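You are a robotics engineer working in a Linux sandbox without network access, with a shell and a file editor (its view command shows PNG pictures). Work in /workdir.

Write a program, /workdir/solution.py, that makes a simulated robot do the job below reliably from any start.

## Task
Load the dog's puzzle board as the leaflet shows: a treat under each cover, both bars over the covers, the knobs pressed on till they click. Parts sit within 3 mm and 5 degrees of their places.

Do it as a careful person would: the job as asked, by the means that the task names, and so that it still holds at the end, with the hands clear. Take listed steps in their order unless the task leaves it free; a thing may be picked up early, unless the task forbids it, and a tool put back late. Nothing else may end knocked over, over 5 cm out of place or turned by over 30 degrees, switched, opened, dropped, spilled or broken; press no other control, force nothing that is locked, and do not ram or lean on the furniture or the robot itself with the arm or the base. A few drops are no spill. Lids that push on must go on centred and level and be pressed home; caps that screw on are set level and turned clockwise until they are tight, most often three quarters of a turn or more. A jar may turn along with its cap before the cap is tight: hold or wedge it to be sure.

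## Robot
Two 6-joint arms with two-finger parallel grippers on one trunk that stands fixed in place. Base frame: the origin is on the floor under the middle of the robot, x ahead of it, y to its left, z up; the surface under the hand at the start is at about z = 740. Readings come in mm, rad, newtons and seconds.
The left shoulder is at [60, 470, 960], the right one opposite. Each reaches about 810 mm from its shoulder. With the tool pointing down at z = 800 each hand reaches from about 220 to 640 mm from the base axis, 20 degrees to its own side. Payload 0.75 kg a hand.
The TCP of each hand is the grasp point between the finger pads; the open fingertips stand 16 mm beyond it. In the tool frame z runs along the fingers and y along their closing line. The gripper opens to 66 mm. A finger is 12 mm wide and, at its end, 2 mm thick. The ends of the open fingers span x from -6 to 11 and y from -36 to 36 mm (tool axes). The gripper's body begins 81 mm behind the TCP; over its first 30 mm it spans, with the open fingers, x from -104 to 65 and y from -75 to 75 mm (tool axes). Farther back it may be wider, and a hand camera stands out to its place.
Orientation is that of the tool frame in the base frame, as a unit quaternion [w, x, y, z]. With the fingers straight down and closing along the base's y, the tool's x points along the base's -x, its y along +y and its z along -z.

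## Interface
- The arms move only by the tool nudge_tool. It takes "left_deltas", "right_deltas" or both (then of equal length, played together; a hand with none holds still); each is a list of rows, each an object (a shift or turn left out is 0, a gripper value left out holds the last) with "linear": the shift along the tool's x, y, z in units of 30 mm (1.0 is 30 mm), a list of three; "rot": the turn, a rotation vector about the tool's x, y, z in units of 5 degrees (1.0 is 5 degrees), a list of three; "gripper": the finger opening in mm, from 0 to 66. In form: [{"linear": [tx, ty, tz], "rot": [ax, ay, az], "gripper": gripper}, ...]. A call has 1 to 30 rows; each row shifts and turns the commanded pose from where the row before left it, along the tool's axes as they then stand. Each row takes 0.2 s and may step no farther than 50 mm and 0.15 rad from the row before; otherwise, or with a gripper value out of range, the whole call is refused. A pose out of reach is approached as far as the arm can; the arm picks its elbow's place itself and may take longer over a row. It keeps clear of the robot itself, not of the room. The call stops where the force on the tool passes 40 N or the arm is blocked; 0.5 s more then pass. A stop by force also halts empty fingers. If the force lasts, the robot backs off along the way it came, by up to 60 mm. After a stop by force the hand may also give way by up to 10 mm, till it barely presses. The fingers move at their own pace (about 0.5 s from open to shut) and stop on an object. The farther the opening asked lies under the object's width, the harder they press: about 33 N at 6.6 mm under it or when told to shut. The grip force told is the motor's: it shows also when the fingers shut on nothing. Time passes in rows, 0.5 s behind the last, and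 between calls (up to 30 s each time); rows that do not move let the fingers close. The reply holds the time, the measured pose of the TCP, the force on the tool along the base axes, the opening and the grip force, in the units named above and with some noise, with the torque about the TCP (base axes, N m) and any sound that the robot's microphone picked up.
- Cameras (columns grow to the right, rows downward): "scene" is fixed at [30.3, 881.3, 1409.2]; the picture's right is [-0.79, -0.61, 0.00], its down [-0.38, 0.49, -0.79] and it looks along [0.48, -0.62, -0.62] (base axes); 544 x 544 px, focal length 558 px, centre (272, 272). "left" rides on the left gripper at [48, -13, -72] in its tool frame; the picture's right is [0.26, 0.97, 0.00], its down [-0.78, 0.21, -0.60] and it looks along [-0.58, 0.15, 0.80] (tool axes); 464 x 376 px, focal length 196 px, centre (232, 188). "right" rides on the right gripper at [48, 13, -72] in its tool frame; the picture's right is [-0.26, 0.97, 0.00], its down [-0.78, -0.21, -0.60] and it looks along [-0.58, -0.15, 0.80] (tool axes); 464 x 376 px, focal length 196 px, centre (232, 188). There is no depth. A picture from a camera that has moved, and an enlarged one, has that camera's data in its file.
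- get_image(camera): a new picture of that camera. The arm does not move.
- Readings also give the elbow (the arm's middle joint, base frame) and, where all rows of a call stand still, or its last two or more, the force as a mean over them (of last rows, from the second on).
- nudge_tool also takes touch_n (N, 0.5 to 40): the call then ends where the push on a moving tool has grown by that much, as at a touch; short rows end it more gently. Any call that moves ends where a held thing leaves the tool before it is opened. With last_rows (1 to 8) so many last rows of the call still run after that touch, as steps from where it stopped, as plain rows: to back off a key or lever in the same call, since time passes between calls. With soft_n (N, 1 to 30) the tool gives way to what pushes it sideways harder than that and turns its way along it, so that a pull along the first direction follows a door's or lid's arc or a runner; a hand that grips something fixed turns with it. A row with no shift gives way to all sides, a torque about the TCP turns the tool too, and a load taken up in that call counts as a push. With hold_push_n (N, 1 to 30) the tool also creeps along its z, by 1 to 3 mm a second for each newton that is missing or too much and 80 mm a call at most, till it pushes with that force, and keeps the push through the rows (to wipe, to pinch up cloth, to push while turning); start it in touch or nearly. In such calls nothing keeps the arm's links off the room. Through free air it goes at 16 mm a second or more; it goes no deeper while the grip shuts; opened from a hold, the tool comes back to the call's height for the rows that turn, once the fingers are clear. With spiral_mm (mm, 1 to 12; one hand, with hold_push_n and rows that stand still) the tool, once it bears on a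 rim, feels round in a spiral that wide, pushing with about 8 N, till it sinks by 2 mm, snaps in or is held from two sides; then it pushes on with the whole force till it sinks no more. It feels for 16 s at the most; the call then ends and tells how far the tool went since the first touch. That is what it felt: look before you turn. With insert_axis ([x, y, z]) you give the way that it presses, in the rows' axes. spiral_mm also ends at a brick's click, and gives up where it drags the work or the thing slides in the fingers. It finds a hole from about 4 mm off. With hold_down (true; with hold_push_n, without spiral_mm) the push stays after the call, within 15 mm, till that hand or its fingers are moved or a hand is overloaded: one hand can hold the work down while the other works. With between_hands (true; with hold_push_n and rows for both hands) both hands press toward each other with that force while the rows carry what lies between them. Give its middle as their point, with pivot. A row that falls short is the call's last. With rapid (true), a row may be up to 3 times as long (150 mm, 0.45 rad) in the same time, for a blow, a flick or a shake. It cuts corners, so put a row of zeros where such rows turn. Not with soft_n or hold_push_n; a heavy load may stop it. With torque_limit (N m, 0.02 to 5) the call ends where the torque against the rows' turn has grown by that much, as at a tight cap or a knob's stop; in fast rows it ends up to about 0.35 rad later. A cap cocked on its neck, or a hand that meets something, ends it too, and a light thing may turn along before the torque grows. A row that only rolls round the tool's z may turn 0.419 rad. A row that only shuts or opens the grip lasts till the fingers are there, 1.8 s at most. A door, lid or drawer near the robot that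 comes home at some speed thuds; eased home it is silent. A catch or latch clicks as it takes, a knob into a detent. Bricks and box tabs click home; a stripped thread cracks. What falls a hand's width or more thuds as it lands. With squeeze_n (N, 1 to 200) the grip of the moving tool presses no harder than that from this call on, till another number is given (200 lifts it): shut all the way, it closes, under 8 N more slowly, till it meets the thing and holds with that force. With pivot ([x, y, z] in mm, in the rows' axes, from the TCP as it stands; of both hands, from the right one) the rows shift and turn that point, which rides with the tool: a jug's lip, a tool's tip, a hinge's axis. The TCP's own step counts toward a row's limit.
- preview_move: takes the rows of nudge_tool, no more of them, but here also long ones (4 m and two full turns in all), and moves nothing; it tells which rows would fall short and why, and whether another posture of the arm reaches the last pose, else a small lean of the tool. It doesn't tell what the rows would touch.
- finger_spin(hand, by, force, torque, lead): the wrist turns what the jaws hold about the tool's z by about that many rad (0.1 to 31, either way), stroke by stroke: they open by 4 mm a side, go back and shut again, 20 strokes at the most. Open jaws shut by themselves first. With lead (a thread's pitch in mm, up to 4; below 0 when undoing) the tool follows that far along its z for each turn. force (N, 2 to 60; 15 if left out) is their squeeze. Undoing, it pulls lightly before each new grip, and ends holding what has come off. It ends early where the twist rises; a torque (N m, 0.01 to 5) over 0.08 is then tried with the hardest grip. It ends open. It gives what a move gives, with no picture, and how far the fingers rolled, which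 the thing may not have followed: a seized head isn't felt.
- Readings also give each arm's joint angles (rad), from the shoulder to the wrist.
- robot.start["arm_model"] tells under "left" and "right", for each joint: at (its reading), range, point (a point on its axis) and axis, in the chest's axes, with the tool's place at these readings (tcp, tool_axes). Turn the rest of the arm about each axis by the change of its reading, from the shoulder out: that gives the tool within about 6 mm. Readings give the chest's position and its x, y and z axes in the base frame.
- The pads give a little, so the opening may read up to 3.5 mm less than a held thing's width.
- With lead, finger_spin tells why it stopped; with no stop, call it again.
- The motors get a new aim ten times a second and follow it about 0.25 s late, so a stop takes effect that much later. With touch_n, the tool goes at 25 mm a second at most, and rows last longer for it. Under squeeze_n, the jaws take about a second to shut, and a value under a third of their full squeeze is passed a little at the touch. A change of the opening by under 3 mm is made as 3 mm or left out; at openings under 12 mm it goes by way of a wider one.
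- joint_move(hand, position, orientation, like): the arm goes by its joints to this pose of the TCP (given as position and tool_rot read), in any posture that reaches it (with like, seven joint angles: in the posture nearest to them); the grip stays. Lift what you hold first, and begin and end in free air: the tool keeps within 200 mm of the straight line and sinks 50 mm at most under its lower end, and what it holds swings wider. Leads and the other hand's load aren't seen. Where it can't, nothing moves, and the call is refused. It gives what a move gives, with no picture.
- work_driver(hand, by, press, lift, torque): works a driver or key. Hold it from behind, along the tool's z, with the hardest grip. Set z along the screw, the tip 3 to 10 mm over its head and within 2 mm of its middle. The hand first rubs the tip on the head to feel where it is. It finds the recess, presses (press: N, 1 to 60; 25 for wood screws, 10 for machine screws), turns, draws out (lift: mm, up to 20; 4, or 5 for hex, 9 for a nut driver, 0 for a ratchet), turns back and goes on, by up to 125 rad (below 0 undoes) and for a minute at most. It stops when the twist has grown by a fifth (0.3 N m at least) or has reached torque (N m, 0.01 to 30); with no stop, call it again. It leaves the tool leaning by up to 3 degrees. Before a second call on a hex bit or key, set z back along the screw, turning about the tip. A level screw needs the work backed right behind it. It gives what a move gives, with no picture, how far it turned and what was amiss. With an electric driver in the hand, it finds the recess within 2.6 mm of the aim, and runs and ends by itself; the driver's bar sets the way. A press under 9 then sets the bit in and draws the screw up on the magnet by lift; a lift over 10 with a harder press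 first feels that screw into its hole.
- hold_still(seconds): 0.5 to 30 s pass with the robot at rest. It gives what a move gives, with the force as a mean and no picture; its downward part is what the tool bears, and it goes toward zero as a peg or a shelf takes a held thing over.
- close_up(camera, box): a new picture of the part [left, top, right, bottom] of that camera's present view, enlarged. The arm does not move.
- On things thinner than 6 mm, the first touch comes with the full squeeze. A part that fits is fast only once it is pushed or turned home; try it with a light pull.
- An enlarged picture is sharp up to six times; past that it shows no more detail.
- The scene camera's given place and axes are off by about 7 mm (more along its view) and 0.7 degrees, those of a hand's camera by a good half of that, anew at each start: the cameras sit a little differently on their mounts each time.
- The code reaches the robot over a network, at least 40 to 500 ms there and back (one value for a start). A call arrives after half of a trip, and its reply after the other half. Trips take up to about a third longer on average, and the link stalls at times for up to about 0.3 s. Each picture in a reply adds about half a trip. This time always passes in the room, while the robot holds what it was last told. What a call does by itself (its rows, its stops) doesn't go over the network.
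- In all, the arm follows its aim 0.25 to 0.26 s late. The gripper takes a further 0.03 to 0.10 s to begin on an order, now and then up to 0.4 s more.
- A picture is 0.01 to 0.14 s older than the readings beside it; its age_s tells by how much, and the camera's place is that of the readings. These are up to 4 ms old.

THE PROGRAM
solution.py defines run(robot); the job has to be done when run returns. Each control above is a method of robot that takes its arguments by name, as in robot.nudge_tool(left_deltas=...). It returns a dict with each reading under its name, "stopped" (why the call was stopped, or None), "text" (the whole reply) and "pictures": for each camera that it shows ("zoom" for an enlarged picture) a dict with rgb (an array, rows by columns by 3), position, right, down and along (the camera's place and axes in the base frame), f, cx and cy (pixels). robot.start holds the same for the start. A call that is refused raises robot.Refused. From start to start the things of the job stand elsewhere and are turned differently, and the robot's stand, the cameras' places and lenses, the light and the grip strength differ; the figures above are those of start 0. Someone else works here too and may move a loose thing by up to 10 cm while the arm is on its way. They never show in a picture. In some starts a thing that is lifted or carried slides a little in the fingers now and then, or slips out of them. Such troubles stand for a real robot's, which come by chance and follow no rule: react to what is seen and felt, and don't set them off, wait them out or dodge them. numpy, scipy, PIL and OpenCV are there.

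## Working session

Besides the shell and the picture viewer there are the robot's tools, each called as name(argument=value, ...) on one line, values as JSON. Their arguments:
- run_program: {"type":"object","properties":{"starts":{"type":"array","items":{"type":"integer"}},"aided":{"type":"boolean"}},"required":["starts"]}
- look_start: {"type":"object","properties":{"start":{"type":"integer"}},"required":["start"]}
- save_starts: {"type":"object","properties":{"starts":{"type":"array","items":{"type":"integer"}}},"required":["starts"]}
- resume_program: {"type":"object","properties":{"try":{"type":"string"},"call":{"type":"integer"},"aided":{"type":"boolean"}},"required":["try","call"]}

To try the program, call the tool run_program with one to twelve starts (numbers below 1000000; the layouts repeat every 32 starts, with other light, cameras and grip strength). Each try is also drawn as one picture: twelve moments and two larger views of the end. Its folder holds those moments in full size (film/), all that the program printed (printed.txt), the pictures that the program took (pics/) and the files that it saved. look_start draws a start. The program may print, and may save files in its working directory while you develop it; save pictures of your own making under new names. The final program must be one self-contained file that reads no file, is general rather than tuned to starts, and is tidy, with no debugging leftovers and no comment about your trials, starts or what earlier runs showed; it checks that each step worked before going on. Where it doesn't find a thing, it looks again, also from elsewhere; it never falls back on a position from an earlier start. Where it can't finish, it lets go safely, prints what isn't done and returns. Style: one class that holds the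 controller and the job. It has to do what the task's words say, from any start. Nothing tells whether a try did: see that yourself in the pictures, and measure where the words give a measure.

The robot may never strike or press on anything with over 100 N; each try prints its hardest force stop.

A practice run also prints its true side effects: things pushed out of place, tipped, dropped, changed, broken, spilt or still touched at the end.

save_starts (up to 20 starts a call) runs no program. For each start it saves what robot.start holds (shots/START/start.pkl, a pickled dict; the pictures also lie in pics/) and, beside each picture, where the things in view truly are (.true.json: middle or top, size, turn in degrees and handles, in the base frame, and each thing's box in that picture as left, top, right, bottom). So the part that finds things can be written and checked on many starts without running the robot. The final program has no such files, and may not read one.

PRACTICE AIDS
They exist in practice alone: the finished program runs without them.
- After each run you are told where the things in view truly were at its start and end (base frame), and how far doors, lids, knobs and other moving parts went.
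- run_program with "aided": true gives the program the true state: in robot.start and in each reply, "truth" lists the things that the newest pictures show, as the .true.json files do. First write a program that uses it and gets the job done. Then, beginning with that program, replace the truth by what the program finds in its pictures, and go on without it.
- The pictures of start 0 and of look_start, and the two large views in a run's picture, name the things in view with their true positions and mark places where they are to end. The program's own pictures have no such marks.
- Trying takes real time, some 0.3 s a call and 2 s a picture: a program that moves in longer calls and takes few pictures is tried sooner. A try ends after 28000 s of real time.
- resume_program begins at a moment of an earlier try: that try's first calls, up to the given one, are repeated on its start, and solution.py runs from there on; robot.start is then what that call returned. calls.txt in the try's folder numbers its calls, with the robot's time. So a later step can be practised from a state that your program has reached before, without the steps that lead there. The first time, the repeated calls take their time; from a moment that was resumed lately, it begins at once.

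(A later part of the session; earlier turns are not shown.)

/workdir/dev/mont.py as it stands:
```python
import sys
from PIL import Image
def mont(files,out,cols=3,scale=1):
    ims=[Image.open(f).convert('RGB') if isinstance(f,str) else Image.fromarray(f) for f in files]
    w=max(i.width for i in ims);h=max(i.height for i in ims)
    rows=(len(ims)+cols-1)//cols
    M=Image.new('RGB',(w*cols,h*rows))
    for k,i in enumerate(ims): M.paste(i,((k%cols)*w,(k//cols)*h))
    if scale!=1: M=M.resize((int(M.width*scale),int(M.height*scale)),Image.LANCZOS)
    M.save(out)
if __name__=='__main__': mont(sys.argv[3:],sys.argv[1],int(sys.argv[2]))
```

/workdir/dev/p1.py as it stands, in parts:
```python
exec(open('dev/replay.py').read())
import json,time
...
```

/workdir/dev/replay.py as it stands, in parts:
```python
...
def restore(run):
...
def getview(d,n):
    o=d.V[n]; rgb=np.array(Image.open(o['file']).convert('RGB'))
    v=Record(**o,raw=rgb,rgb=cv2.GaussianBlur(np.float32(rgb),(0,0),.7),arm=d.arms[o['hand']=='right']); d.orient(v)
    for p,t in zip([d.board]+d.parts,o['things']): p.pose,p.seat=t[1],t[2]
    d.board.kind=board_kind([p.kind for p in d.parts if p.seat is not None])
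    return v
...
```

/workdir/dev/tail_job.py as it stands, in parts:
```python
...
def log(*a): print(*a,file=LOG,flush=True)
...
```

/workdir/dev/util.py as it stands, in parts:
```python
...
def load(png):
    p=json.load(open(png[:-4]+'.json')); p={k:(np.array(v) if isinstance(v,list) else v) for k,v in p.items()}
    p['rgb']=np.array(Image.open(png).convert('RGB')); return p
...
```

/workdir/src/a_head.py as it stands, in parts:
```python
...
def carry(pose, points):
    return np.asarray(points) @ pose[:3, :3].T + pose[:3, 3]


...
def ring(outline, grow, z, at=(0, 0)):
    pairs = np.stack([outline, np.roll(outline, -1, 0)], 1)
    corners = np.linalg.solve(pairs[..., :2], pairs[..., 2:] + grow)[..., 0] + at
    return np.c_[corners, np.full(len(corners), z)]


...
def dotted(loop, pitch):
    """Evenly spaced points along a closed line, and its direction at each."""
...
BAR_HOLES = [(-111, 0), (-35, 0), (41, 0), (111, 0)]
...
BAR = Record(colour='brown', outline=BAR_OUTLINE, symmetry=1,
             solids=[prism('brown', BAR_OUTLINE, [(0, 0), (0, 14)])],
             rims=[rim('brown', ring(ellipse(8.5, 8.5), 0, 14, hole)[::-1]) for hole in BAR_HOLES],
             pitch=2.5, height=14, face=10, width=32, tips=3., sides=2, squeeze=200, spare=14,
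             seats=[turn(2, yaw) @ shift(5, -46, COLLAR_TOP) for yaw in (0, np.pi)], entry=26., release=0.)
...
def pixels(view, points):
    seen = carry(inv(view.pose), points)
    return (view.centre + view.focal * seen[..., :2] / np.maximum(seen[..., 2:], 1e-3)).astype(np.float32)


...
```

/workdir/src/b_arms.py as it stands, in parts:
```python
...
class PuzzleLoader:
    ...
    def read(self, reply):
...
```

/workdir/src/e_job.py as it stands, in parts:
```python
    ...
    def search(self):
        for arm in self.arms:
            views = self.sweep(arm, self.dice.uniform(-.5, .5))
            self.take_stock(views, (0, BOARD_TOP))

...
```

View /workdir/tmp/b.png

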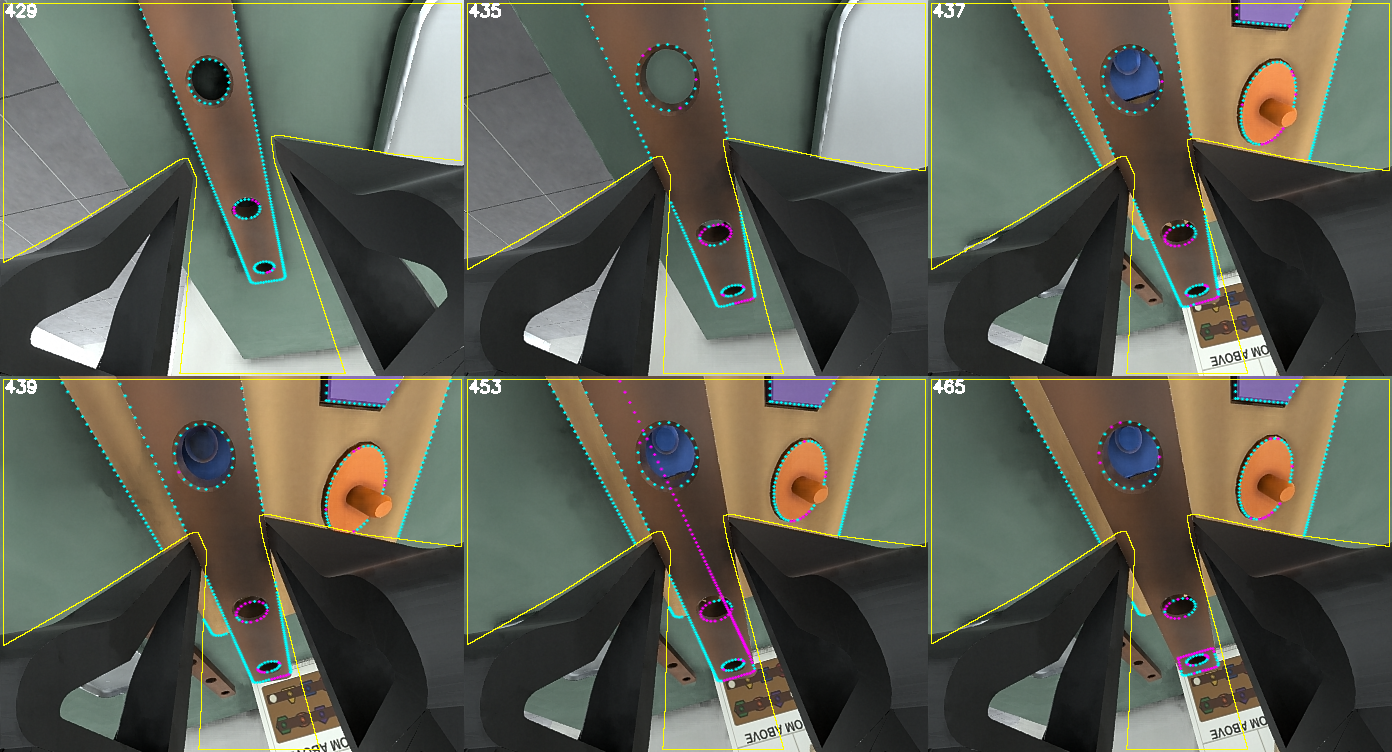

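View /workdir/tmp/a.png

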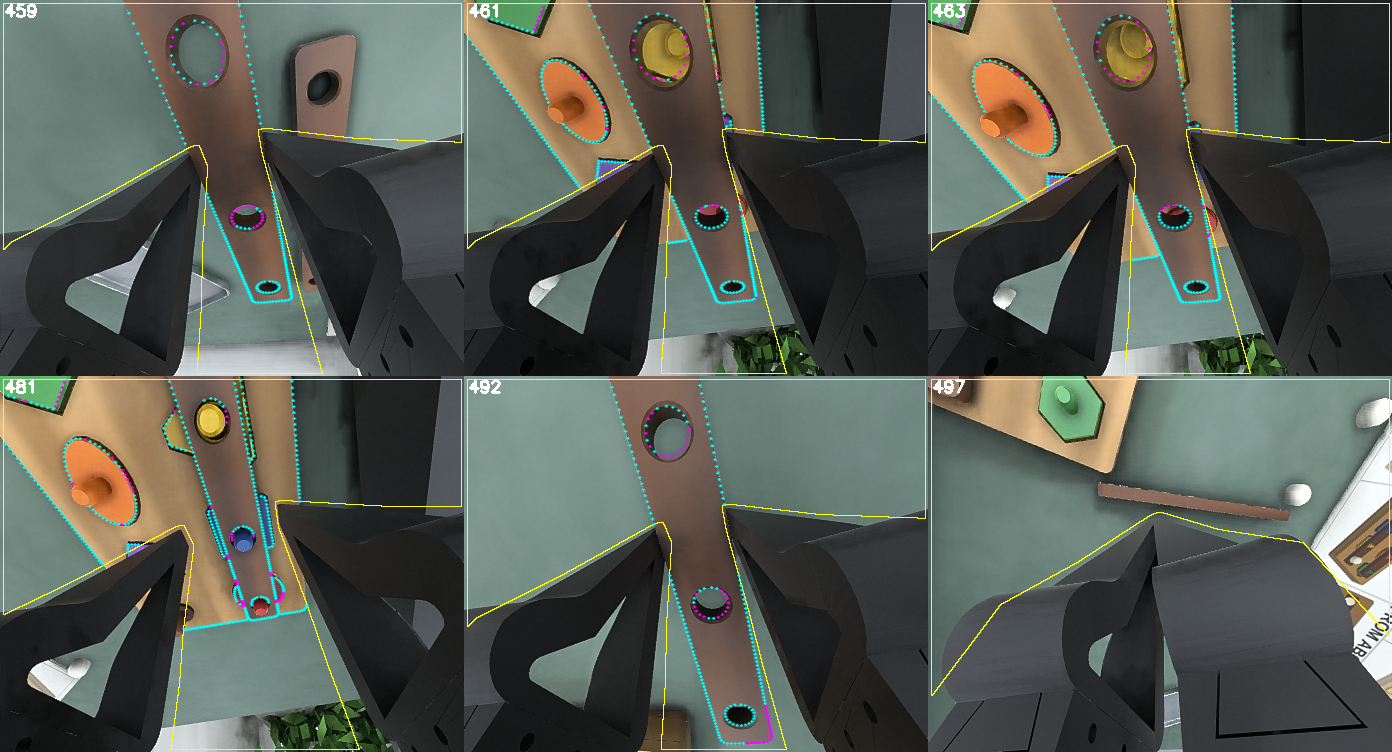

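```bash
cd /workdir && cat > dev/t12.py <<'E'
exec(open('dev/replay.py').read())
ims=[]
for run,ns in (('016_start5',(453,459,481,492)),('016_start14',(435,439))):
    d,L=restore(run)
    for n in ns:
        v=getview(d,n); f=[f for f in v.fits if f[0]>12][0]
        # rectified top face
        xs,ys=np.meshgrid(np.arange(-145,145,.2),np.arange(-22,22,.2))
        P=carry(f[2],np.dstack([xs,ys,np.full(xs.shape,14.)])); sp=pixels(v,P)
        im=cv2.remap(v.raw,sp[...,0],sp[...,1],cv2.INTER_CUBIC); im=np.uint8(np.clip((im/255.)**.7*255,0,255))
        for h in BAR_HOLES:
            for a in np.arange(0,6.28,.26): cv2.circle(im,(int((h[0]+145+8.5*np.cos(a))*5),int((22+8.5*np.sin(a))*5)),1,(0,255,255),-1)
        for p in dotted(ring(BAR.outline,0,0),4)[0]: cv2.circle(im,(int((p[0]+145)*5),int((22+p[1])*5)),1,(0,255,255),-1)
        cv2.putText(im,str(n),(4,16),0,.55,(255,255,255),2); ims.append(im)
mont(ims,'tmp/a.png',1)
E
python3 dev/t12.py; python3 - <<'E'
import json,glob
seen=set()
for t in json.load(open(glob.glob('/workdir/shots/5/pics/*scene*true.json')[0]))['things']:
    if t['name'] not in seen: seen.add(t['name']); print(t['name'],t['size'],t['foot_top_z'],{k:v for k,v in t.items() if k not in('name','size','foot_top_z','centre','box','yaw')})
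E
```

```text
puzzle board [300.0, 190.0, 70.0] [740.0, 810.0] {'tilt': 0}
dog treat [17.0, 17.0, 17.0] [744.0, 761.0] {'tilt': 0}
round cover [52.0, 52.0, 38.0] [740.0, 778.0] {'tilt': 0}
square cover [47.0, 47.0, 38.0] [740.0, 778.0] {'tilt': 0}
triangle cover [61.0, 53.0, 38.0] [740.0, 778.0] {'tilt': 0}
hexagon cover [59.0, 51.0, 38.0] [740.0, 778.0] {'tilt': 0}
oval cover [62.0, 42.0, 38.0] [740.0, 778.0] {'tilt': 0}
pentagon cover [56.0, 53.0, 38.0] [740.0, 778.0] {'tilt': 0}
lock bar [270.0, 32.0, 14.0] [740.0, 754.0] {'tilt': 0}
lock knob [30.0, 30.0, 26.0] [740.0, 766.0] {'tilt': 0}
```

View /workdir/tmp/a.png

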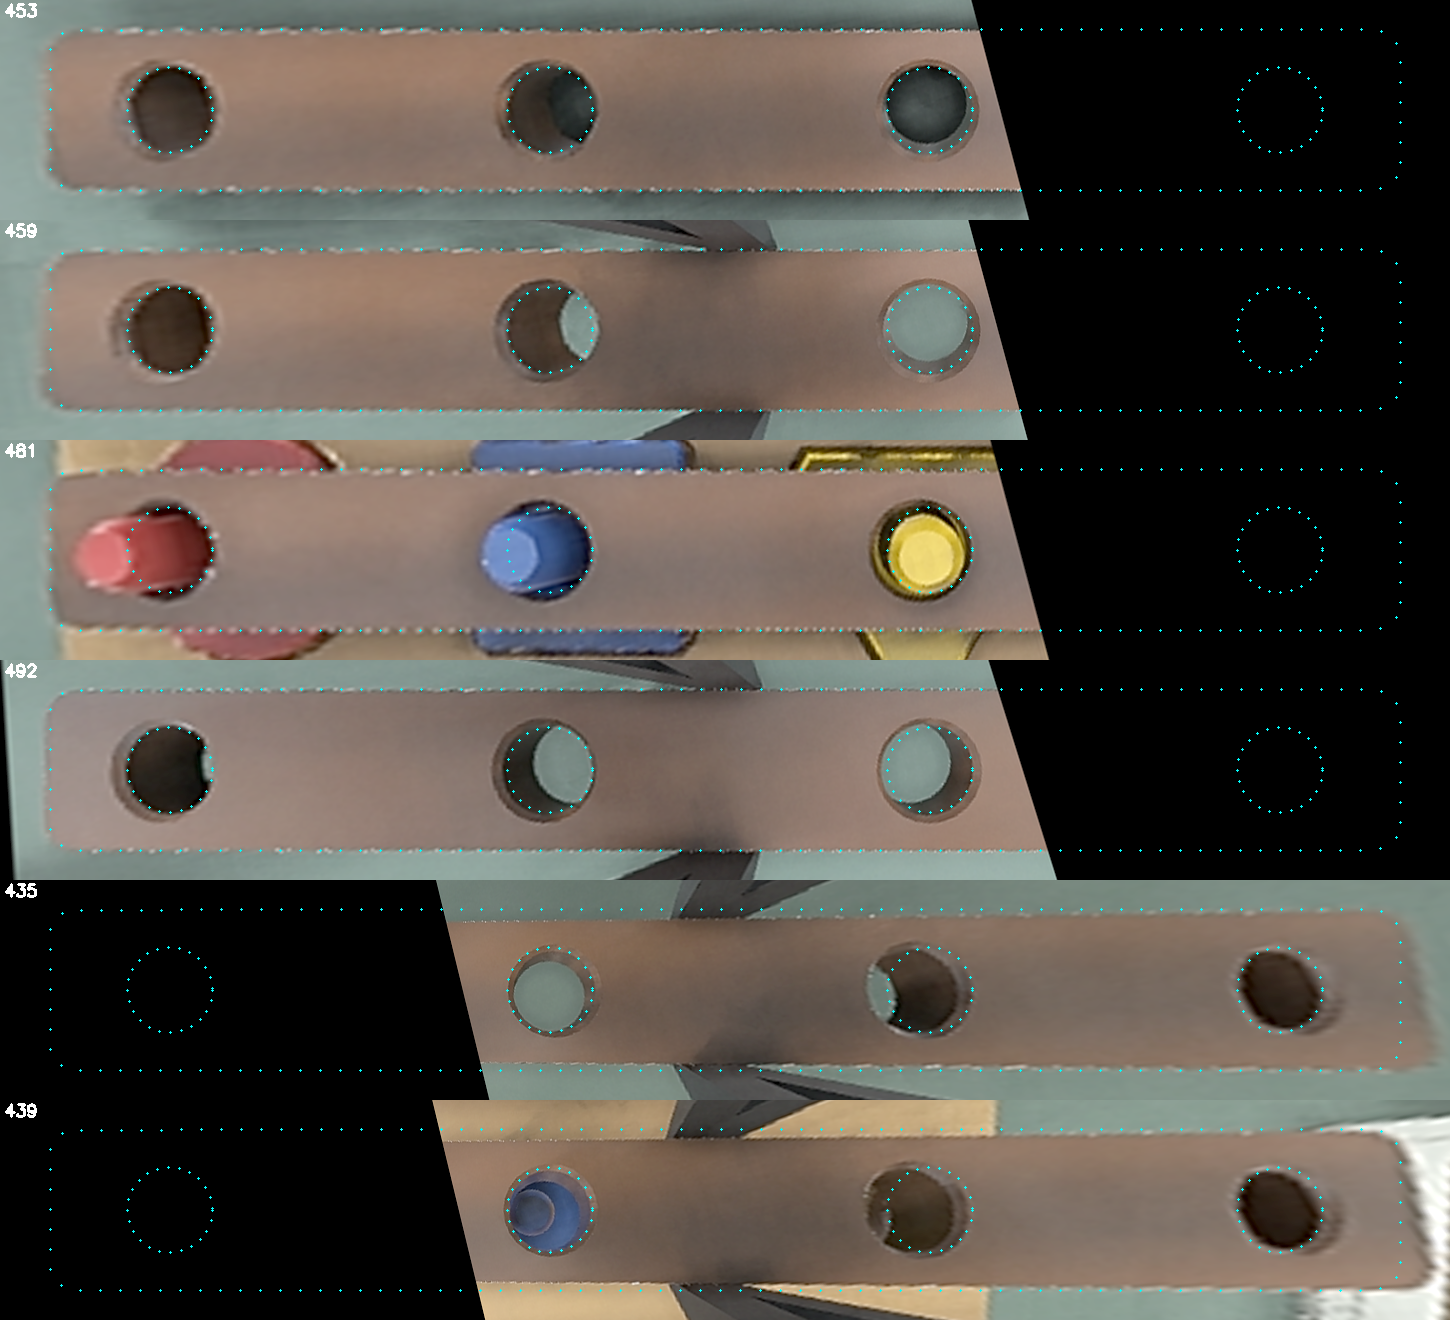

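```bash
cd /workdir && for s in 5 7 14 3; do echo == $s; grep -v "glide\|grip" runs/016_start$s/log.txt | sed 's/ dq .* F / F /' | awk '/FIT .*cover/{buf=""} {buf=buf"\n"$0} /SETBACK.*cover/{print buf}' | cut -c1-140; done | grep -v "^$" | head -120
```

```text
== 5
[255] FIT square cover left [-30.0 -46.0  30.0] lean 1
   [257] refit square cover True score 0.97 share 0.64 n1 moved [ 0.4  0.2 -0.5  0.2  0.4  1.0] z 79.1
   [257] refit board True score 0.95 share 0.67 n1 moved [ 0.6 -0.3 -0.2  0.2 -0.0  0.0] z -0.7
   [259] refit square cover True score 0.99 share 0.64 n1 moved [ 0.2  0.3 -0.3 -1.2  0.2  0.1] z 52.7
   [259] refit board True score 0.93 share 0.47 n1 moved [-0.1  0.1 -0.0 -0.1  0.3  0.3] z -0.7
      [260] trim [  0.4   0.2 -10.3  -0.1  -1.3   0.2] -> [-1.1 -1.2  1.2  0.6  0.2  0.0] F [ 0.0 -1.0  2.0]
      [261] trim [-1.1 -1.2  0.0  0.6  0.2  0.0] -> [-0.2 -1.1  0.2  0.5  0.3  0.1] F [-0.0  0.0  0.0]
      [262] trim [-0.2 -1.1  0.0  0.5  0.3  0.1] -> [-0.2  2.3 -0.9  1.0  0.6  0.1] F [-2.0  4.0 -0.0]
      [263] trim [-0.2  2.3  0.0  1.0  0.6  0.1] -> [-0.1  1.7  0.0  0.8  0.8 -0.4] F [ 1.0 -2.0  0.0]
      [264] trim [-0.1  1.7 -0.0  0.8  0.8 -0.4] -> [ 1.4 -1.2  0.4  0.3  0.0  0.1] F [-1.0 -0.0 -1.0]
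      [265] trim [ 1.4 -1.2  0.0  0.3  0.0  0.1] -> [-0.1 -0.9  0.3  0.4  0.2  0.0] F [-2.0  1.0  1.0]
      [266] trim [-0.1 -0.9 -5.9  0.4  0.2  0.0] -> [-0.9  0.3 -1.0  0.5  0.3 -0.3] F [-2.0  3.0  0.0]
      [267] trim [ 0.0  0.0 -6.9  0.0  0.0  0.0] -> [-0.8  2.1 -4.9  0.5  0.1 -0.1] F [-4.0  7.0  8.0]
      [268] trim [ 0.0  0.0 -4.9 -0.0 -0.0 -0.0] -> [ 0.4  0.1 -3.6 -0.0 -0.2  0.0] F [-6.0 11.0 13.0]
[270] SETBACK the square cover did not go in
[329] FIT triangle cover left [ 46.0 -46.0  30.0] lean 2
   [331] refit triangle cover True score 1.00 share 0.68 n1 moved [-0.2  0.0 -0.6 -1.0  0.0 -0.3] z 76.9
   [331] refit board True score 0.98 share 0.71 n1 moved [ 0.6 -0.6 -1.0 -0.0  0.3  0.1] z -0.7
   [333] refit triangle cover True score 0.99 share 0.67 n1 moved [-0.1  0.1  0.0  0.3  0.4 -0.2] z 53.6
   [333] refit board True score 0.95 share 0.60 n1 moved [ 0.1  0.2 -0.0 -0.0  0.1  0.1] z -0.8
      [334] trim [-2.4  0.5 -5.7  0.1 -0.2 -0.0] -> [ 0.1  2.0 -2.0 -0.0  0.1  0.1] F [-1.0  2.0  1.0]
      [335] trim [ 0.1  2.0 -7.7 -0.0  0.1  0.1] -> [ 0.8  0.1 -1.0 -0.6 -0.1  0.2] F [-2.0  2.0  1.0]
      [336] trim [ 0.8  0.1 -7.0 -0.6 -0.1  0.2] -> [ 0.7 -2.2  0.9 -0.5 -0.5 -0.2] F [ 3.0 -5.0  7.0]
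      [337] trim [ 0.0  0.0 -6.1 -0.0  0.0 -0.0] -> [-1.4  0.5 -4.7  0.3  0.1 -0.1] F [ 1.0 -0.0  8.0]
      [338] trim [ 0.0  0.0 -4.7 -0.0 -0.0 -0.0] -> [-0.8  1.1 -4.0  0.3  0.1 -0.1] F [-0.0  3.0 15.0]
[340] SETBACK the triangle cover did not go in
[395] FIT oval cover left [30.0 46.0 30.0] lean 8
   [397] refit oval cover True score 0.78 share 0.55 n2 moved [-0.2 -0.6  2.0  0.9  0.3  0.3] z 76.0
   [397] refit board True score 0.95 share 0.45 n1 moved [ 0.5  0.3  0.0 -0.2  0.5  0.3] z -0.4
   [399] refit oval cover False score 0.86 share 0.59 n2 moved [-0.1 -0.4  0.3 -0.9  1.2  0.8] z 57.2
   [399] refit board True score 0.92 share 0.39 n1 moved [ 0.1 -0.1 -0.0 -0.1  0.1  0.0] z -0.4
      [400] trim [-1.3  1.6 -7.2  0.5  0.1  0.1] -> [ 0.1 -0.0  3.3 -0.2 -0.4  0.1] F [-5.0  7.0 -0.0]
      [401] trim [ 0.1 -0.0 -3.9 -0.2 -0.4  0.1] -> [-1.1  1.5 -3.7  0.2 -0.2 -0.1] F [ 0.0 -0.0  1.0]
      [402] trim [-1.1  1.5 -3.7  0.2 -0.2 -0.1] -> [ 1.4 -2.7  1.2 -0.9 -0.8 -0.1] F [-2.0  4.0  0.0]
      [403] trim [ 1.4 -2.7  0.0 -0.9 -0.8 -0.1] -> [-0.7 -0.0  0.2 -0.2 -0.2  0.2] F [-2.0  3.0  1.0]
      [404] trim [-0.7 -0.0 -5.8 -0.2 -0.2  0.2] -> [-0.9  0.7 -1.3 -0.2 -0.2 -0.1] F [-2.0  5.0  2.0]
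      [405] trim [ 0.0  0.0 -7.2  0.0  0.0  0.0] -> [-0.4 -0.1 -6.7  0.0 -0.2 -0.2] F [-7.0 15.0  9.0]
[407] SETBACK the oval cover did not go in
== 7
[301] FIT pentagon cover left [-46.0  46.0  30.0] lean 2
   [303] refit pentagon cover True score 1.00 share 0.66 n1 moved [-0.4  0.5 -0.0  2.0  1.9 -0.1] z 78.5
   [303] refit board True score 0.95 share 0.49 n1 moved [-0.4  0.4 -0.4  0.1 -0.1 -0.1] z -0.4
   [305] refit pentagon cover True score 0.96 share 0.63 n1 moved [-0.1 -0.0  0.2 -0.6  0.8  0.1] z 52.3
   [305] refit board True score 0.83 share 0.34 n2 moved [-0.1 -0.0 -0.2  0.1  0.1  0.1] z -0.6
      [306] trim [ -0.7  -0.3 -10.1   0.5  -0.7  -0.2] -> [ 0.8 -1.8  0.4 -0.6 -0.5 -0.2] F [0.0 2.0 1.0]
      [307] trim [ 0.8 -1.8  0.0 -0.6 -0.5 -0.2] -> [ 0.3  1.4  1.1  0.0 -0.1  0.1] F [ 1.0 -2.0  1.0]
      [308] trim [ 0.3  1.4  0.0  0.0 -0.1  0.1] -> [ 1.2 -1.3  0.8 -0.6 -0.2  0.1] F [-0.0  0.0  1.0]
      [309] trim [ 1.2 -1.3  0.0 -0.6 -0.2  0.1] -> [ 0.9 -1.5  1.3 -0.7 -0.2 -0.0] F [-2.0  3.0 -0.0]
      [310] trim [ 0.9 -1.5  3.6 -0.7 -0.2 -0.0] -> [ 0.3  0.5  2.8 -0.4  0.3  0.0] F [-0.0  1.0 -2.0]
      [311] trim [ 0.3  0.5  2.8 -0.4  0.3  0.0] -> [-0.9  2.8 -4.2  0.3  0.7  0.0] F [ 3.0 -4.0 -2.0]
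      [312] trim [-0.9  2.8 -4.2  0.3  0.7  0.0] -> [ 0.9 -0.9 -0.4 -0.6  0.1 -0.1] F [-1.0  3.0  0.0]
      [313] trim [ 0.9 -0.9  0.0 -0.6  0.1 -0.1] -> [-0.2 -0.3  0.3 -0.5  0.4  0.4] F [-0.0  2.0  2.0]
      [314] trim [-0.2 -0.3 -6.6 -0.5  0.4  0.4] -> [ 0.2  1.7 -1.8 -0.1  0.2 -0.2] F [-0.0 -1.0  2.0]
      [315] trim [ 0.0  0.0 -8.3  0.0  0.0  0.0] -> [-1.5 -0.2 -6.7  0.1  0.1 -0.2] F [-4.0  7.0 11.0]
[317] SETBACK the pentagon cover did not go in
[370] FIT oval cover left [30.0 46.0 30.0] lean 14
   [372] refit oval cover True score 0.90 share 0.65 n1 moved [-0.2  0.3  0.4  0.4 -0.6  1.1] z 78.9
   [372] refit board True score 0.88 share 0.81 n2 moved [-0.1  0.7 -0.4 -0.2 -0.1  0.1] z -0.5
   [374] refit oval cover False score 0.85 share 0.62 n2 moved [-0.1  0.2  0.2  0.5  0.7  0.0] z 54.4
   [374] refit board True score 0.88 share 0.68 n2 moved [-0.3 -0.4 -0.1 -0.0 -0.1 -0.3] z -0.6
      [375] trim [-1.9 -0.1 -6.0 -0.2  0.1 -0.7] -> [ 1.1 -1.4  0.6 -0.2 -0.4  0.1] F [ 0.0 -1.0  1.0]
      [376] trim [ 1.1 -1.4 -5.4 -0.2 -0.4  0.1] -> [ 1.1 -1.1  1.1 -0.3 -0.5  0.2] F [-1.0  1.0  1.0]
      [377] trim [ 1.1 -1.1  0.0 -0.3 -0.5  0.2] -> [-0.0  1.3 -0.0  0.4 -0.3 -0.2] F [ 0.0 -2.0  2.0]
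      [378] trim [-0.0  1.3  0.0  0.4 -0.3 -0.2] -> [ 1.0 -2.3  1.0 -0.5 -0.5  0.0] F [-2.0  1.0  1.0]
      [379] trim [ 1.0 -2.3  0.0 -0.5 -0.5  0.0] -> [-1.5  0.5  0.0  0.2  0.1  0.0] F [ 1.0 -2.0  1.0]
      [380] trim [-1.5  0.5  0.0  0.2  0.1  0.0] -> [ 1.2 -0.1  0.1  0.1 -0.6 -0.0] F [ 0.0 -0.0 -0.0]
      [381] trim [ 1.2 -0.1  0.0  0.1 -0.6 -0.0] -> [ 0.7 -0.5  0.2  0.2 -0.6  0.0] F [-1.0  1.0  1.0]
      [382] trim [ 0.7 -0.5  2.6  0.2 -0.6  0.0] -> [-1.5 -1.0  1.7  0.1 -0.1 -0.3] F [ 2.0 -3.0 -3.0]
      [383] trim [-1.5 -1.0  0.0  0.1 -0.1 -0.3] -> [ 0.5  0.6 -1.1  0.5 -0.4  0.6] F [ 1.0 -2.0 -2.0]
      [384] trim [ 0.5  0.6 -6.2  0.5 -0.4  0.6] -> [-1.3 -0.1 -1.3  0.2 -0.2 -0.6] F [-1.0  2.0  1.0]
      [385] trim [ 0.0  0.0 -7.5 -0.0  0.0 -0.0] -> [ 1.4  0.6 -5.8  0.1 -0.3  0.2] F [-4.0  5.0  7.0]
[387] SETBACK the oval cover did not go in
[387] FIT oval cover left [30.0 46.0 30.0] lean 14
   [389] refit oval cover True score 0.91 share 0.66 n1 moved [ 0.4  0.1 -0.0  0.0 -0.3  0.4] z 78.4
   [389] refit board True score 0.84 share 0.77 n2 moved [ 0.1 -0.2 -0.1 -0.2 -0.0  0.1] z -0.7
   [391] refit oval cover True score 0.97 share 0.70 n1 moved [-0.2  0.1  0.2  0.3 -0.1  0.4] z 53.5
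   [391] refit board True score 0.87 share 0.66 n2 moved [-0.0  0.1 -0.2  0.1  0.0 -0.1] z -0.9
      [392] trim [-0.4  0.9 -5.8 -0.0  0.2 -0.4] -> [ 1.0 -1.4  0.8 -0.4  0.1  0.1] F [-0.0  0.0  1.0]
      [393] trim [ 1.0 -1.4 -5.0 -0.4  0.1  0.1] -> [ 2.0 -2.2  1.9 -0.7 -0.2  0.0] F [-2.0  2.0  1.0]
      [394] trim [ 2.0 -2.2  0.0 -0.7 -0.2  0.0] -> [ 0.5 -0.1  0.5 -0.3  0.2 -0.0] F [-4.0  3.0  1.0]
      [395] trim [  0.5  -0.1 -10.6  -0.3   0.2  -0.0] -> [-0.6  1.7 -7.0  0.1  0.4  0.1] F [-4.0  6.0 10.0]
[397] SETBACK the oval cover did not go in
== 14
[398] FIT square cover left [-30.0 -46.0  30.0] lean 30
   [401] refit square cover True score 0.85 share 0.73 n2 moved [ 0.4 -0.3 -0.2  0.3 -0.5  0.6] z 76.5
   [401] refit board True score 0.93 share 0.46 n1 moved [ 0.7  1.6  2.0  0.4  0.8 -0.1] z -0.3
   [403] refit square cover False score 0.80 share 0.69 n2 moved [ 2.3 -4.6 -2.9  3.3 -3.7  1.5] z 52.5
   [403] refit board True score 0.89 share 0.40 n1 moved [ 0.6  0.5  0.8  0.4 -0.3  0.3] z 0.4
      [404] trim [-0.6  1.5 -6.3  0.3  0.0  0.3] -> [-2.5 -0.2  0.0 -0.2 -0.0 -0.2] F [ 1.0 -1.0  1.0]
      [405] trim [-2.5 -0.2 -6.3 -0.2 -0.0 -0.2] -> [ 0.9  1.0 -0.8 -0.2 -0.2  0.2] F [-1.0  1.0 -0.0]
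      [406] trim [ 0.9  1.0  0.0 -0.2 -0.2  0.2] -> [ 0.6  0.3  0.7 -0.6 -0.2 -0.2] F [-2.0  5.0 -0.0]
      [407] trim [ 0.6  0.3 -6.6 -0.6 -0.2 -0.2] -> [-0.8  0.4 -2.9 -0.3 -0.1  0.0] F [ 1.0 -0.0  2.0]
      [408] trim [-0.8  0.4 -9.4 -0.3 -0.1  0.0] -> [-0.8  0.8 -6.9 -0.1 -0.4  0.1] F [-3.0  6.0  9.0]
[410] SETBACK the square cover did not go in
== 3
[419] FIT pentagon cover left [-46.0  46.0  30.0] lean 6
   [421] refit pentagon cover True score 1.00 share 0.70 n1 moved [-0.2 -0.1 -0.1  0.7 -0.3 -1.9] z 77.4
   [421] refit board True score 0.82 share 0.50 n2 moved [ 0.5  0.4 -0.6  0.2 -0.2 -0.1] z -0.3
   [423] refit pentagon cover True score 0.94 share 0.66 n1 moved [-0.1  0.1  0.1  0.4  0.3  0.1] z 53.1
   [423] refit board True score 0.83 share 0.39 n2 moved [ 0.0  0.3 -0.7  0.2  0.1  0.2] z -1.0
      [424] trim [ -0.1  -0.5 -10.8  -0.7  -0.4   0.3] -> [ 1.5 -0.1  1.8  0.5  0.1 -0.7] F [ 1.0 -1.0  1.0]
      [425] trim [ 1.5 -0.1  0.0  0.5  0.1 -0.7] -> [-0.0 -1.0  0.5  0.4  0.5  0.3] F [0.0 0.0 1.0]
      [426] trim [ -0.0  -1.0 -10.8   0.4   0.5   0.3] -> [-0.3  0.2 -1.0  0.5  0.4  0.0] F [-0.0  0.0  2.0]
   [431] refit board True score 0.91 share 0.65 n1 moved [-0.1 -0.3  0.6 -0.0 -0.4 -0.1] z -0.3
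   [431] refit pentagon cover True score 1.00 share 0.91 n1 moved [ 0.1  0.5 -0.6  1.9 -4.6  0.2] z 29.0
   RESULT pentagon cover [ 0.1  0.5 -0.6  1.9 -4.6  0.2]
[431] SETBACK the pentagon cover does not sit right
[442] FIT pentagon cover left [-46.0  46.0  30.0] lean 2
   [444] refit pentagon cover True score 0.99 share 0.69 n1 moved [ 0.2  0.1 -0.3 -0.6 -0.9 -0.1] z 77.7
   [444] refit board True score 0.96 share 0.52 n1 moved [-0.0  0.0 -0.1 -0.3  0.2  0.1] z -0.4
   [446] refit pentagon cover True score 1.00 share 0.73 n1 moved [ 0.0 -0.1  0.2 -1.7 -1.2 -0.3] z 52.1
   [446] refit board True score 0.96 share 0.41 n1 moved [-0.1  0.1 -0.5 -0.2  0.2 -0.0] z -0.9
      [447] trim [  0.5  -0.1 -10.2  -0.0   2.0   0.2] -> [ 0.6  0.6 -0.0 -0.2  0.0 -0.0] F [-4.0  4.0 -0.0]
      [448] trim [ 0.6  0.6 -6.5 -0.2  0.0 -0.0] -> [-1.2  0.8 -1.9 -0.2  0.1 -0.2] F [-6.0  6.0  3.0]
      [449] trim [ 0.0  0.0 -8.4 -0.0 -0.0 -0.0] -> [ 0.3  1.3 -7.1  0.1  0.2  0.1] F [-8.0  8.0 13.0]
[451] SETBACK the pentagon cover did not go in
```

```bash
cd /workdir && grep -v "glide\|grip\|trim" runs/016_start3/log.txt | grep -B7 -A2 "board is not to be" | cut -c1-150 | head -40; grep -h "refit.*\(board\|False\)" runs/016_*/log.txt | awk '{print $3,$4,int($6*20)/20}' | grep board | sort | uniq -c; grep -h "WELL" runs/016_*/log.txt | cut -c1-110 | sort -k6 | awk '{print}' | head -40
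```

```text
   arrived [ 2.3 -1.5  3.2  0.5  0.1  0.1]
   [215] refit treat True score 0.97 share 0.52 n1 moved [-0.1 -0.1  0.1  0.1 -0.0  0.0] z 55.1
[215] FIT treat right [30.0 46.0  8.0] lean 10
   [217] refit treat True score 0.94 share 0.50 n1 moved [-0.1  0.1 -0.0 -0.1 -0.0  0.1] z 68.2
   [217] refit board True score 0.80 share 0.51 n2 moved [-0.6 -0.2 -0.3  0.1 -0.0 -0.1] z -0.3
   [219] refit treat False score 0.70 share 0.37 n2 moved [ 0.1  0.1  0.1  0.0  0.1 -0.1] z 44.6
   [219] refit board False score 0.68 share 0.37 n2 moved [ 0.0  0.0 -0.0 -0.2  0.1  0.1] z -0.3
[219] SETBACK the board is not to be seen
[219] FIT treat right [30.0 46.0  8.0] lean 10
   [221] refit treat True score 0.94 share 0.50 n1 moved [-0.0  0.1 -0.0 -0.1  0.0  0.1] z 68.4
   [221] refit board True score 0.82 share 0.53 n2 moved [-0.1 -0.2 -0.0 -0.0  0.0  0.0] z -0.3
   [223] refit treat False score 0.61 share 0.32 n2 moved [ 0.1  0.0  0.1 -0.0  0.1 -0.0] z 45.1
   [223] refit board False score 0.67 share 0.37 n2 moved [ 0.0  0.1 -0.2 -0.2  0.1  0.1] z -0.5
[223] SETBACK the board is not to be seen
[223] FIT treat right [30.0 46.0  8.0] lean 10
   [225] refit treat True score 0.94 share 0.50 n1 moved [-0.0  0.1  0.0 -0.1  0.0  0.1] z 69.0
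   [225] refit board True score 0.79 share 0.52 n2 moved [ 0.1  0.0  0.1  0.1 -0.1 -0.0] z -0.2
   [227] refit treat False score 0.61 share 0.32 n2 moved [ 0.1  0.1  0.1  0.0  0.1 -0.1] z 43.6
   [227] refit board False score 0.67 share 0.37 n2 moved [-0.2  0.1 -0.5 -0.2  0.2  0.1] z -0.7
[227] SETBACK the board is not to be seen
[227] FIT treat right [30.0 46.0  8.0] lean 10
   [229] refit treat True score 0.94 share 0.48 n1 moved [-0.1  0.1 -0.0 -0.1  0.0  0.1] z 68.8
--
   [382] refit round cover True score 0.87 share 0.99 n2 moved [-1.1  0.5 -0.6 -0.0  0.0  3.3] z -2.2
   [384] refit round cover True score 0.89 share 0.97 n1 moved [ 0.1  0.2  0.5 -0.0  0.0  2.7] z -1.7
   arrived [ 1.2  0.7  1.6  0.3  0.3 -0.1]
   [391] refit round cover True score 0.96 share 0.69 n1 moved [ 0.4  0.9 -0.2  0.1 -0.4 -0.6] z 49.5
[391] FIT round cover left [-106.0  -46.0   30.0] lean 4
   [393] refit round cover True score 0.87 share 0.63 n2 moved [-0.2 -0.3  0.2 -0.9 -0.0 -1.7] z 76.9
   [393] refit board False score 0.64 share 0.42 n2 moved [-1.4 -2.4  2.7 -0.3  0.1 -0.5] z 1.4
[393] SETBACK the board is not to be seen
[393] FIT round cover left [-106.0  -46.0   30.0] lean 4
   [395] refit round cover True score 0.85 share 0.61 n2 moved [-0.0 -0.0  0.1 -0.2  0.0 -0.1] z 79.0
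      1 board False 0.1
      1 board False 0.15
      2 board False 0.2
      2 board False 0.25
      1 board False 0.3
      1 board False 0.35
      6 board False 0.4
      2 board False 0.45
      2 board False 0.5
      5 board False 0.6
      3 board False 0.65
      4 board True 0.7
      4 board True 0.75
     21 board True 0.8
     53 board True 0.85
     85 board True 0.9
     60 board True 0.95
      7 board True 1
   [249] WELL [106.0  46.0] score 0.52 share 0.52 [ -2.4  -4.7  -1.2  -0.1  -0.0 -22.6]
   [110] WELL [-106.0  -46.0] score 0.52 share 0.52 [ 0.6 -3.5 -0.1  0.0 -0.0  6.3]
   [261] WELL [-106.0  -46.0] score 0.52 share 0.52 [ 3.3 -1.3  0.2 -0.0  0.2 21.4]
   [139] WELL [-30.0 -46.0] score 0.55 share 0.55 [ 0.4 -2.8 -0.2  0.1 -0.0 -3.7]
   [285] WELL [-46.0  46.0] score 0.60 share 0.60 [ 2.8 -0.6  0.7 -0.0  0.3 -8.1]
   [177] WELL [30.0 46.0] score 0.69 share 0.47 [ 4.9 -3.5 -1.2  0.0  0.0  1.2]
   [165] WELL [30.0 46.0] score 0.71 share 0.24 [ 1.6 -4.7 -0.6  0.0  0.0 13.9]
   [206] WELL [-46.0  46.0] score 0.92 share 0.92 [ 0.7  2.9  1.3 -0.0 -0.0  1.3]
   [255] WELL [106.0  46.0] score 0.94 share 0.94 [ 1.7  2.9  0.5 -0.3 -0.0 -1.3]
   [272] WELL [-106.0  -46.0] score 0.94 share 0.94 [-3.6 -0.3  0.9 -0.0 -0.2  0.7]
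   [127] WELL [-106.0  -46.0] score 0.95 share 0.95 [ 0.7 -0.8  1.1  0.1 -0.0 -0.4]
   [242] WELL [106.0  46.0] score 0.95 share 0.95 [-0.4  3.8  0.7 -0.2 -0.0  0.1]
   [129] WELL [-30.0 -46.0] score 0.97 share 0.97 [-2.6 -0.4  0.4  0.0 -0.1 -2.2]
   [149] WELL [-30.0 -46.0] score 0.98 share 0.98 [ 0.3  0.6  0.5 -0.0 -0.0  1.4]
   [120] WELL [-106.0  -46.0] score 0.98 share 0.98 [-0.0  0.9  0.6 -0.0 -0.0 -2.7]
   [142] WELL [-30.0 -46.0] score 0.98 share 0.98 [-0.3 -0.7  0.1 -0.0 -0.0  0.8]
   [263] WELL [106.0  46.0] score 0.98 share 0.98 [-0.4  1.4  1.3 -0.1 -0.0 -0.6]
   [236] WELL [30.0 46.0] score 0.98 share 0.98 [-0.7  2.9  1.1 -0.1 -0.0  2.7]
   [299] WELL [-46.0  46.0] score 0.98 share 0.98 [-1.2 -0.5  0.4  0.1 -0.2  0.3]
   [185] WELL [-46.0  46.0] score 0.98 share 0.98 [-1.9 -0.1  0.6  0.0 -0.1 -0.6]
   [229] WELL [30.0 46.0] score 1.00 share 1.00 [ 0.2  2.6  0.8 -0.2 -0.0  0.1]
   [200] WELL [-46.0  46.0] score 1.00 share 1.00 [ 0.8  2.6  1.0 -0.1 -0.0 -1.0]
   [204] WELL [-30.0 -46.0] score 1.00 share 1.00 [-1.9  0.8  0.9 -0.0 -0.1  0.3]
   [177] WELL [106.0  46.0] score 1.00 share 1.00 [-1.9 -0.2 -0.1 -0.0 -0.0 -0.5]
   [248] WELL [30.0 46.0] score 1.00 share 1.00 [-3.3 -0.2  0.6  0.1 -0.0 -0.1]
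   [213] WELL [-106.0  -46.0] score 1.00 share 1.00 [-3.7  0.7  0.6 -0.0 -0.2  1.1]
   [159] WELL [30.0 46.0] score 1.00 share 1.00 [-4.7  0.3  0.6 -0.0 -0.1 -2.8]
   [92] WELL [ 46.0 -46.0] score 0.52 share 0.52 [ 1.8  1.1  0.5 -0.0  0.1 -0.3]
   [181] WELL [ 46.0 -46.0] score 0.98 share 0.98 [-0.0  0.3  0.6 -0.0  0.0  0.0]
   [173] WELL [ 46.0 -46.0] score 1.00 share 1.00 [-0.6 -0.0  0.3 -0.1 -0.0  0.2]
   [103] WELL [ 46.0 -46.0] score 1.00 share 1.00 [-1.1  0.7  0.2  0.0 -0.1  0.1]
   [150] WELL [ 46.0 -46.0] score 1.00 share 1.00 [-1.3 -0.8 -0.2 -0.0 -0.1  1.6]
```

```bash
cd /workdir && cat dev/tail_creep.py | head -40; cat > dev/j1.py <<'E'
import re,glob,numpy as np
np.set_printoptions(precision=1,suppress=True,linewidth=200)
rows=[]
for f in glob.glob('runs/016*/log.txt'):
    prev=None
    for l in open(f):
        m=re.search(r'\[(\d+)\] trim \[(.*?)\] -> \[(.*?)\] dq \[(.*?)\] daim \[(.*?)\] F \[(.*?)\]',l)
        if m:
            n=int(m[1]); a,b,dq,da,F=(np.array(x.split(),float) for x in m.groups()[1:])
            if prev and prev[0]==n-1 and F[2]<4: rows.append((f[-10:-8],prev[1],prev[2],dq,da))
            prev=(n,dq,da)
for j in range(6):
    print('joint',j)
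    A=np.array([(r[1][j],r[2][j],r[3][j],r[4][j]) for r in rows])
    for name,sel in (('idle',abs(A[:,3])<.05),('same',(A[:,1]*A[:,3]>0)&(abs(A[:,1])>1)&(abs(A[:,3])>.05)),('rev',(A[:,1]*A[:,3]<0)&(abs(A[:,1])>1)&(abs(A[:,3])>.05))):
        B=A[sel]
        if len(B)<5: continue
        if name=='idle': print('  idle',len(B),'dq mean',B[:,2].mean().round(1),'sd',B[:,2].std().round(1)); continue
        s=np.sign(B[:,3]); out=f'  {name} '
        for lo,hi in ((0,4),(4,8),(8,12),(12,18),(18,28),(28,80)):
            k=(abs(B[:,3])>=lo)&(abs(B[:,3])<hi)
            if k.sum()>3: x=((B[:,3]-B[:,2])*s)[k]; out+=f'| {lo}-{hi} n{k.sum()} lost {x.mean():.1f}±{x.std():.1f} '
        print(out)
E
python3 dev/j1.py
```

```text
import pickle
def run(robot):
    d=PuzzleLoader(robot); out=[]; rng=np.random.default_rng(1)
    for arm in d.arms: d.anchor(arm)
    for arm in d.arms:
        for radius in (560,380):
            goal=arm.shoulder@turn(2,arm.signs[0]*.3)@shift(radius,0,-60)@pointing(0,.1)
            d.travel(arm,goal); arm.way[:]=0; q0=arm.q.copy(); base=q0+d.lead(arm,q0)
            for k in range(10):
                aim=base+rng.uniform(-1,1,6)*np.array([.012,.05,.02,.014,.018,.016]) if k else arm.aim
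                d.send(arm,[aim]); out.append((arm.hand,radius,k,d.reply['t'],aim,arm.q,arm.force))
                for sec in (.5,.5,1,3):
                    d.call('hold_still',seconds=sec); out.append((arm.hand,radius,k,d.reply['t'],aim,arm.q,arm.force))
    pickle.dump(out,open('log.pkl','wb'))
joint 0
  idle 510 dq mean -0.0 sd 0.7
  same | 0-4 n5 lost -1.1±1.5 
joint 1
  idle 147 dq mean 0.6 sd 1.9
  same | 0-4 n13 lost -0.9±2.0 | 4-8 n24 lost -0.9±3.1 | 8-12 n61 lost 0.0±3.0 | 12-18 n125 lost 0.2±3.3 | 18-28 n80 lost -0.0±2.7 | 28-80 n5 lost -1.3±1.6 
  rev | 28-80 n26 lost 45.0±5.0 
joint 2
  idle 542 dq mean 0.6 sd 3.1
joint 3
  idle 7 dq mean -0.2 sd 0.8
  same | 0-4 n126 lost -1.6±3.2 | 4-8 n29 lost -1.7±4.8 | 8-12 n6 lost 0.5±5.3 | 12-18 n7 lost -0.0±3.5 
  rev | 0-4 n35 lost 1.2±2.3 | 4-8 n53 lost 4.1±3.2 | 8-12 n125 lost 4.3±3.4 | 12-18 n66 lost 4.2±3.5 | 18-28 n13 lost 4.1±3.9 
joint 4
  same | 0-4 n42 lost -1.2±3.2 | 4-8 n77 lost -1.0±4.7 | 8-12 n79 lost -1.2±4.8 | 12-18 n103 lost -0.5±5.5 | 18-28 n79 lost 1.1±5.7 | 28-80 n6 lost -0.9±4.6 
  rev | 0-4 n9 lost 3.7±3.7 | 8-12 n28 lost 5.0±4.5 | 12-18 n75 lost 6.7±5.1 | 18-28 n30 lost 7.2±4.2 | 28-80 n11 lost 8.2±4.4 
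joint 5
  idle 5 dq mean 0.2 sd 2.2
  same | 0-4 n122 lost -1.9±3.7 | 4-8 n45 lost -1.9±5.8 | 8-12 n5 lost 1.2±5.1 | 12-18 n9 lost -1.6±5.0 
  rev | 0-4 n26 lost 3.0±3.7 | 8-12 n114 lost 5.0±4.1 | 12-18 n136 lost 4.4±4.1 | 18-28 n23 lost 5.0±5.1 
```

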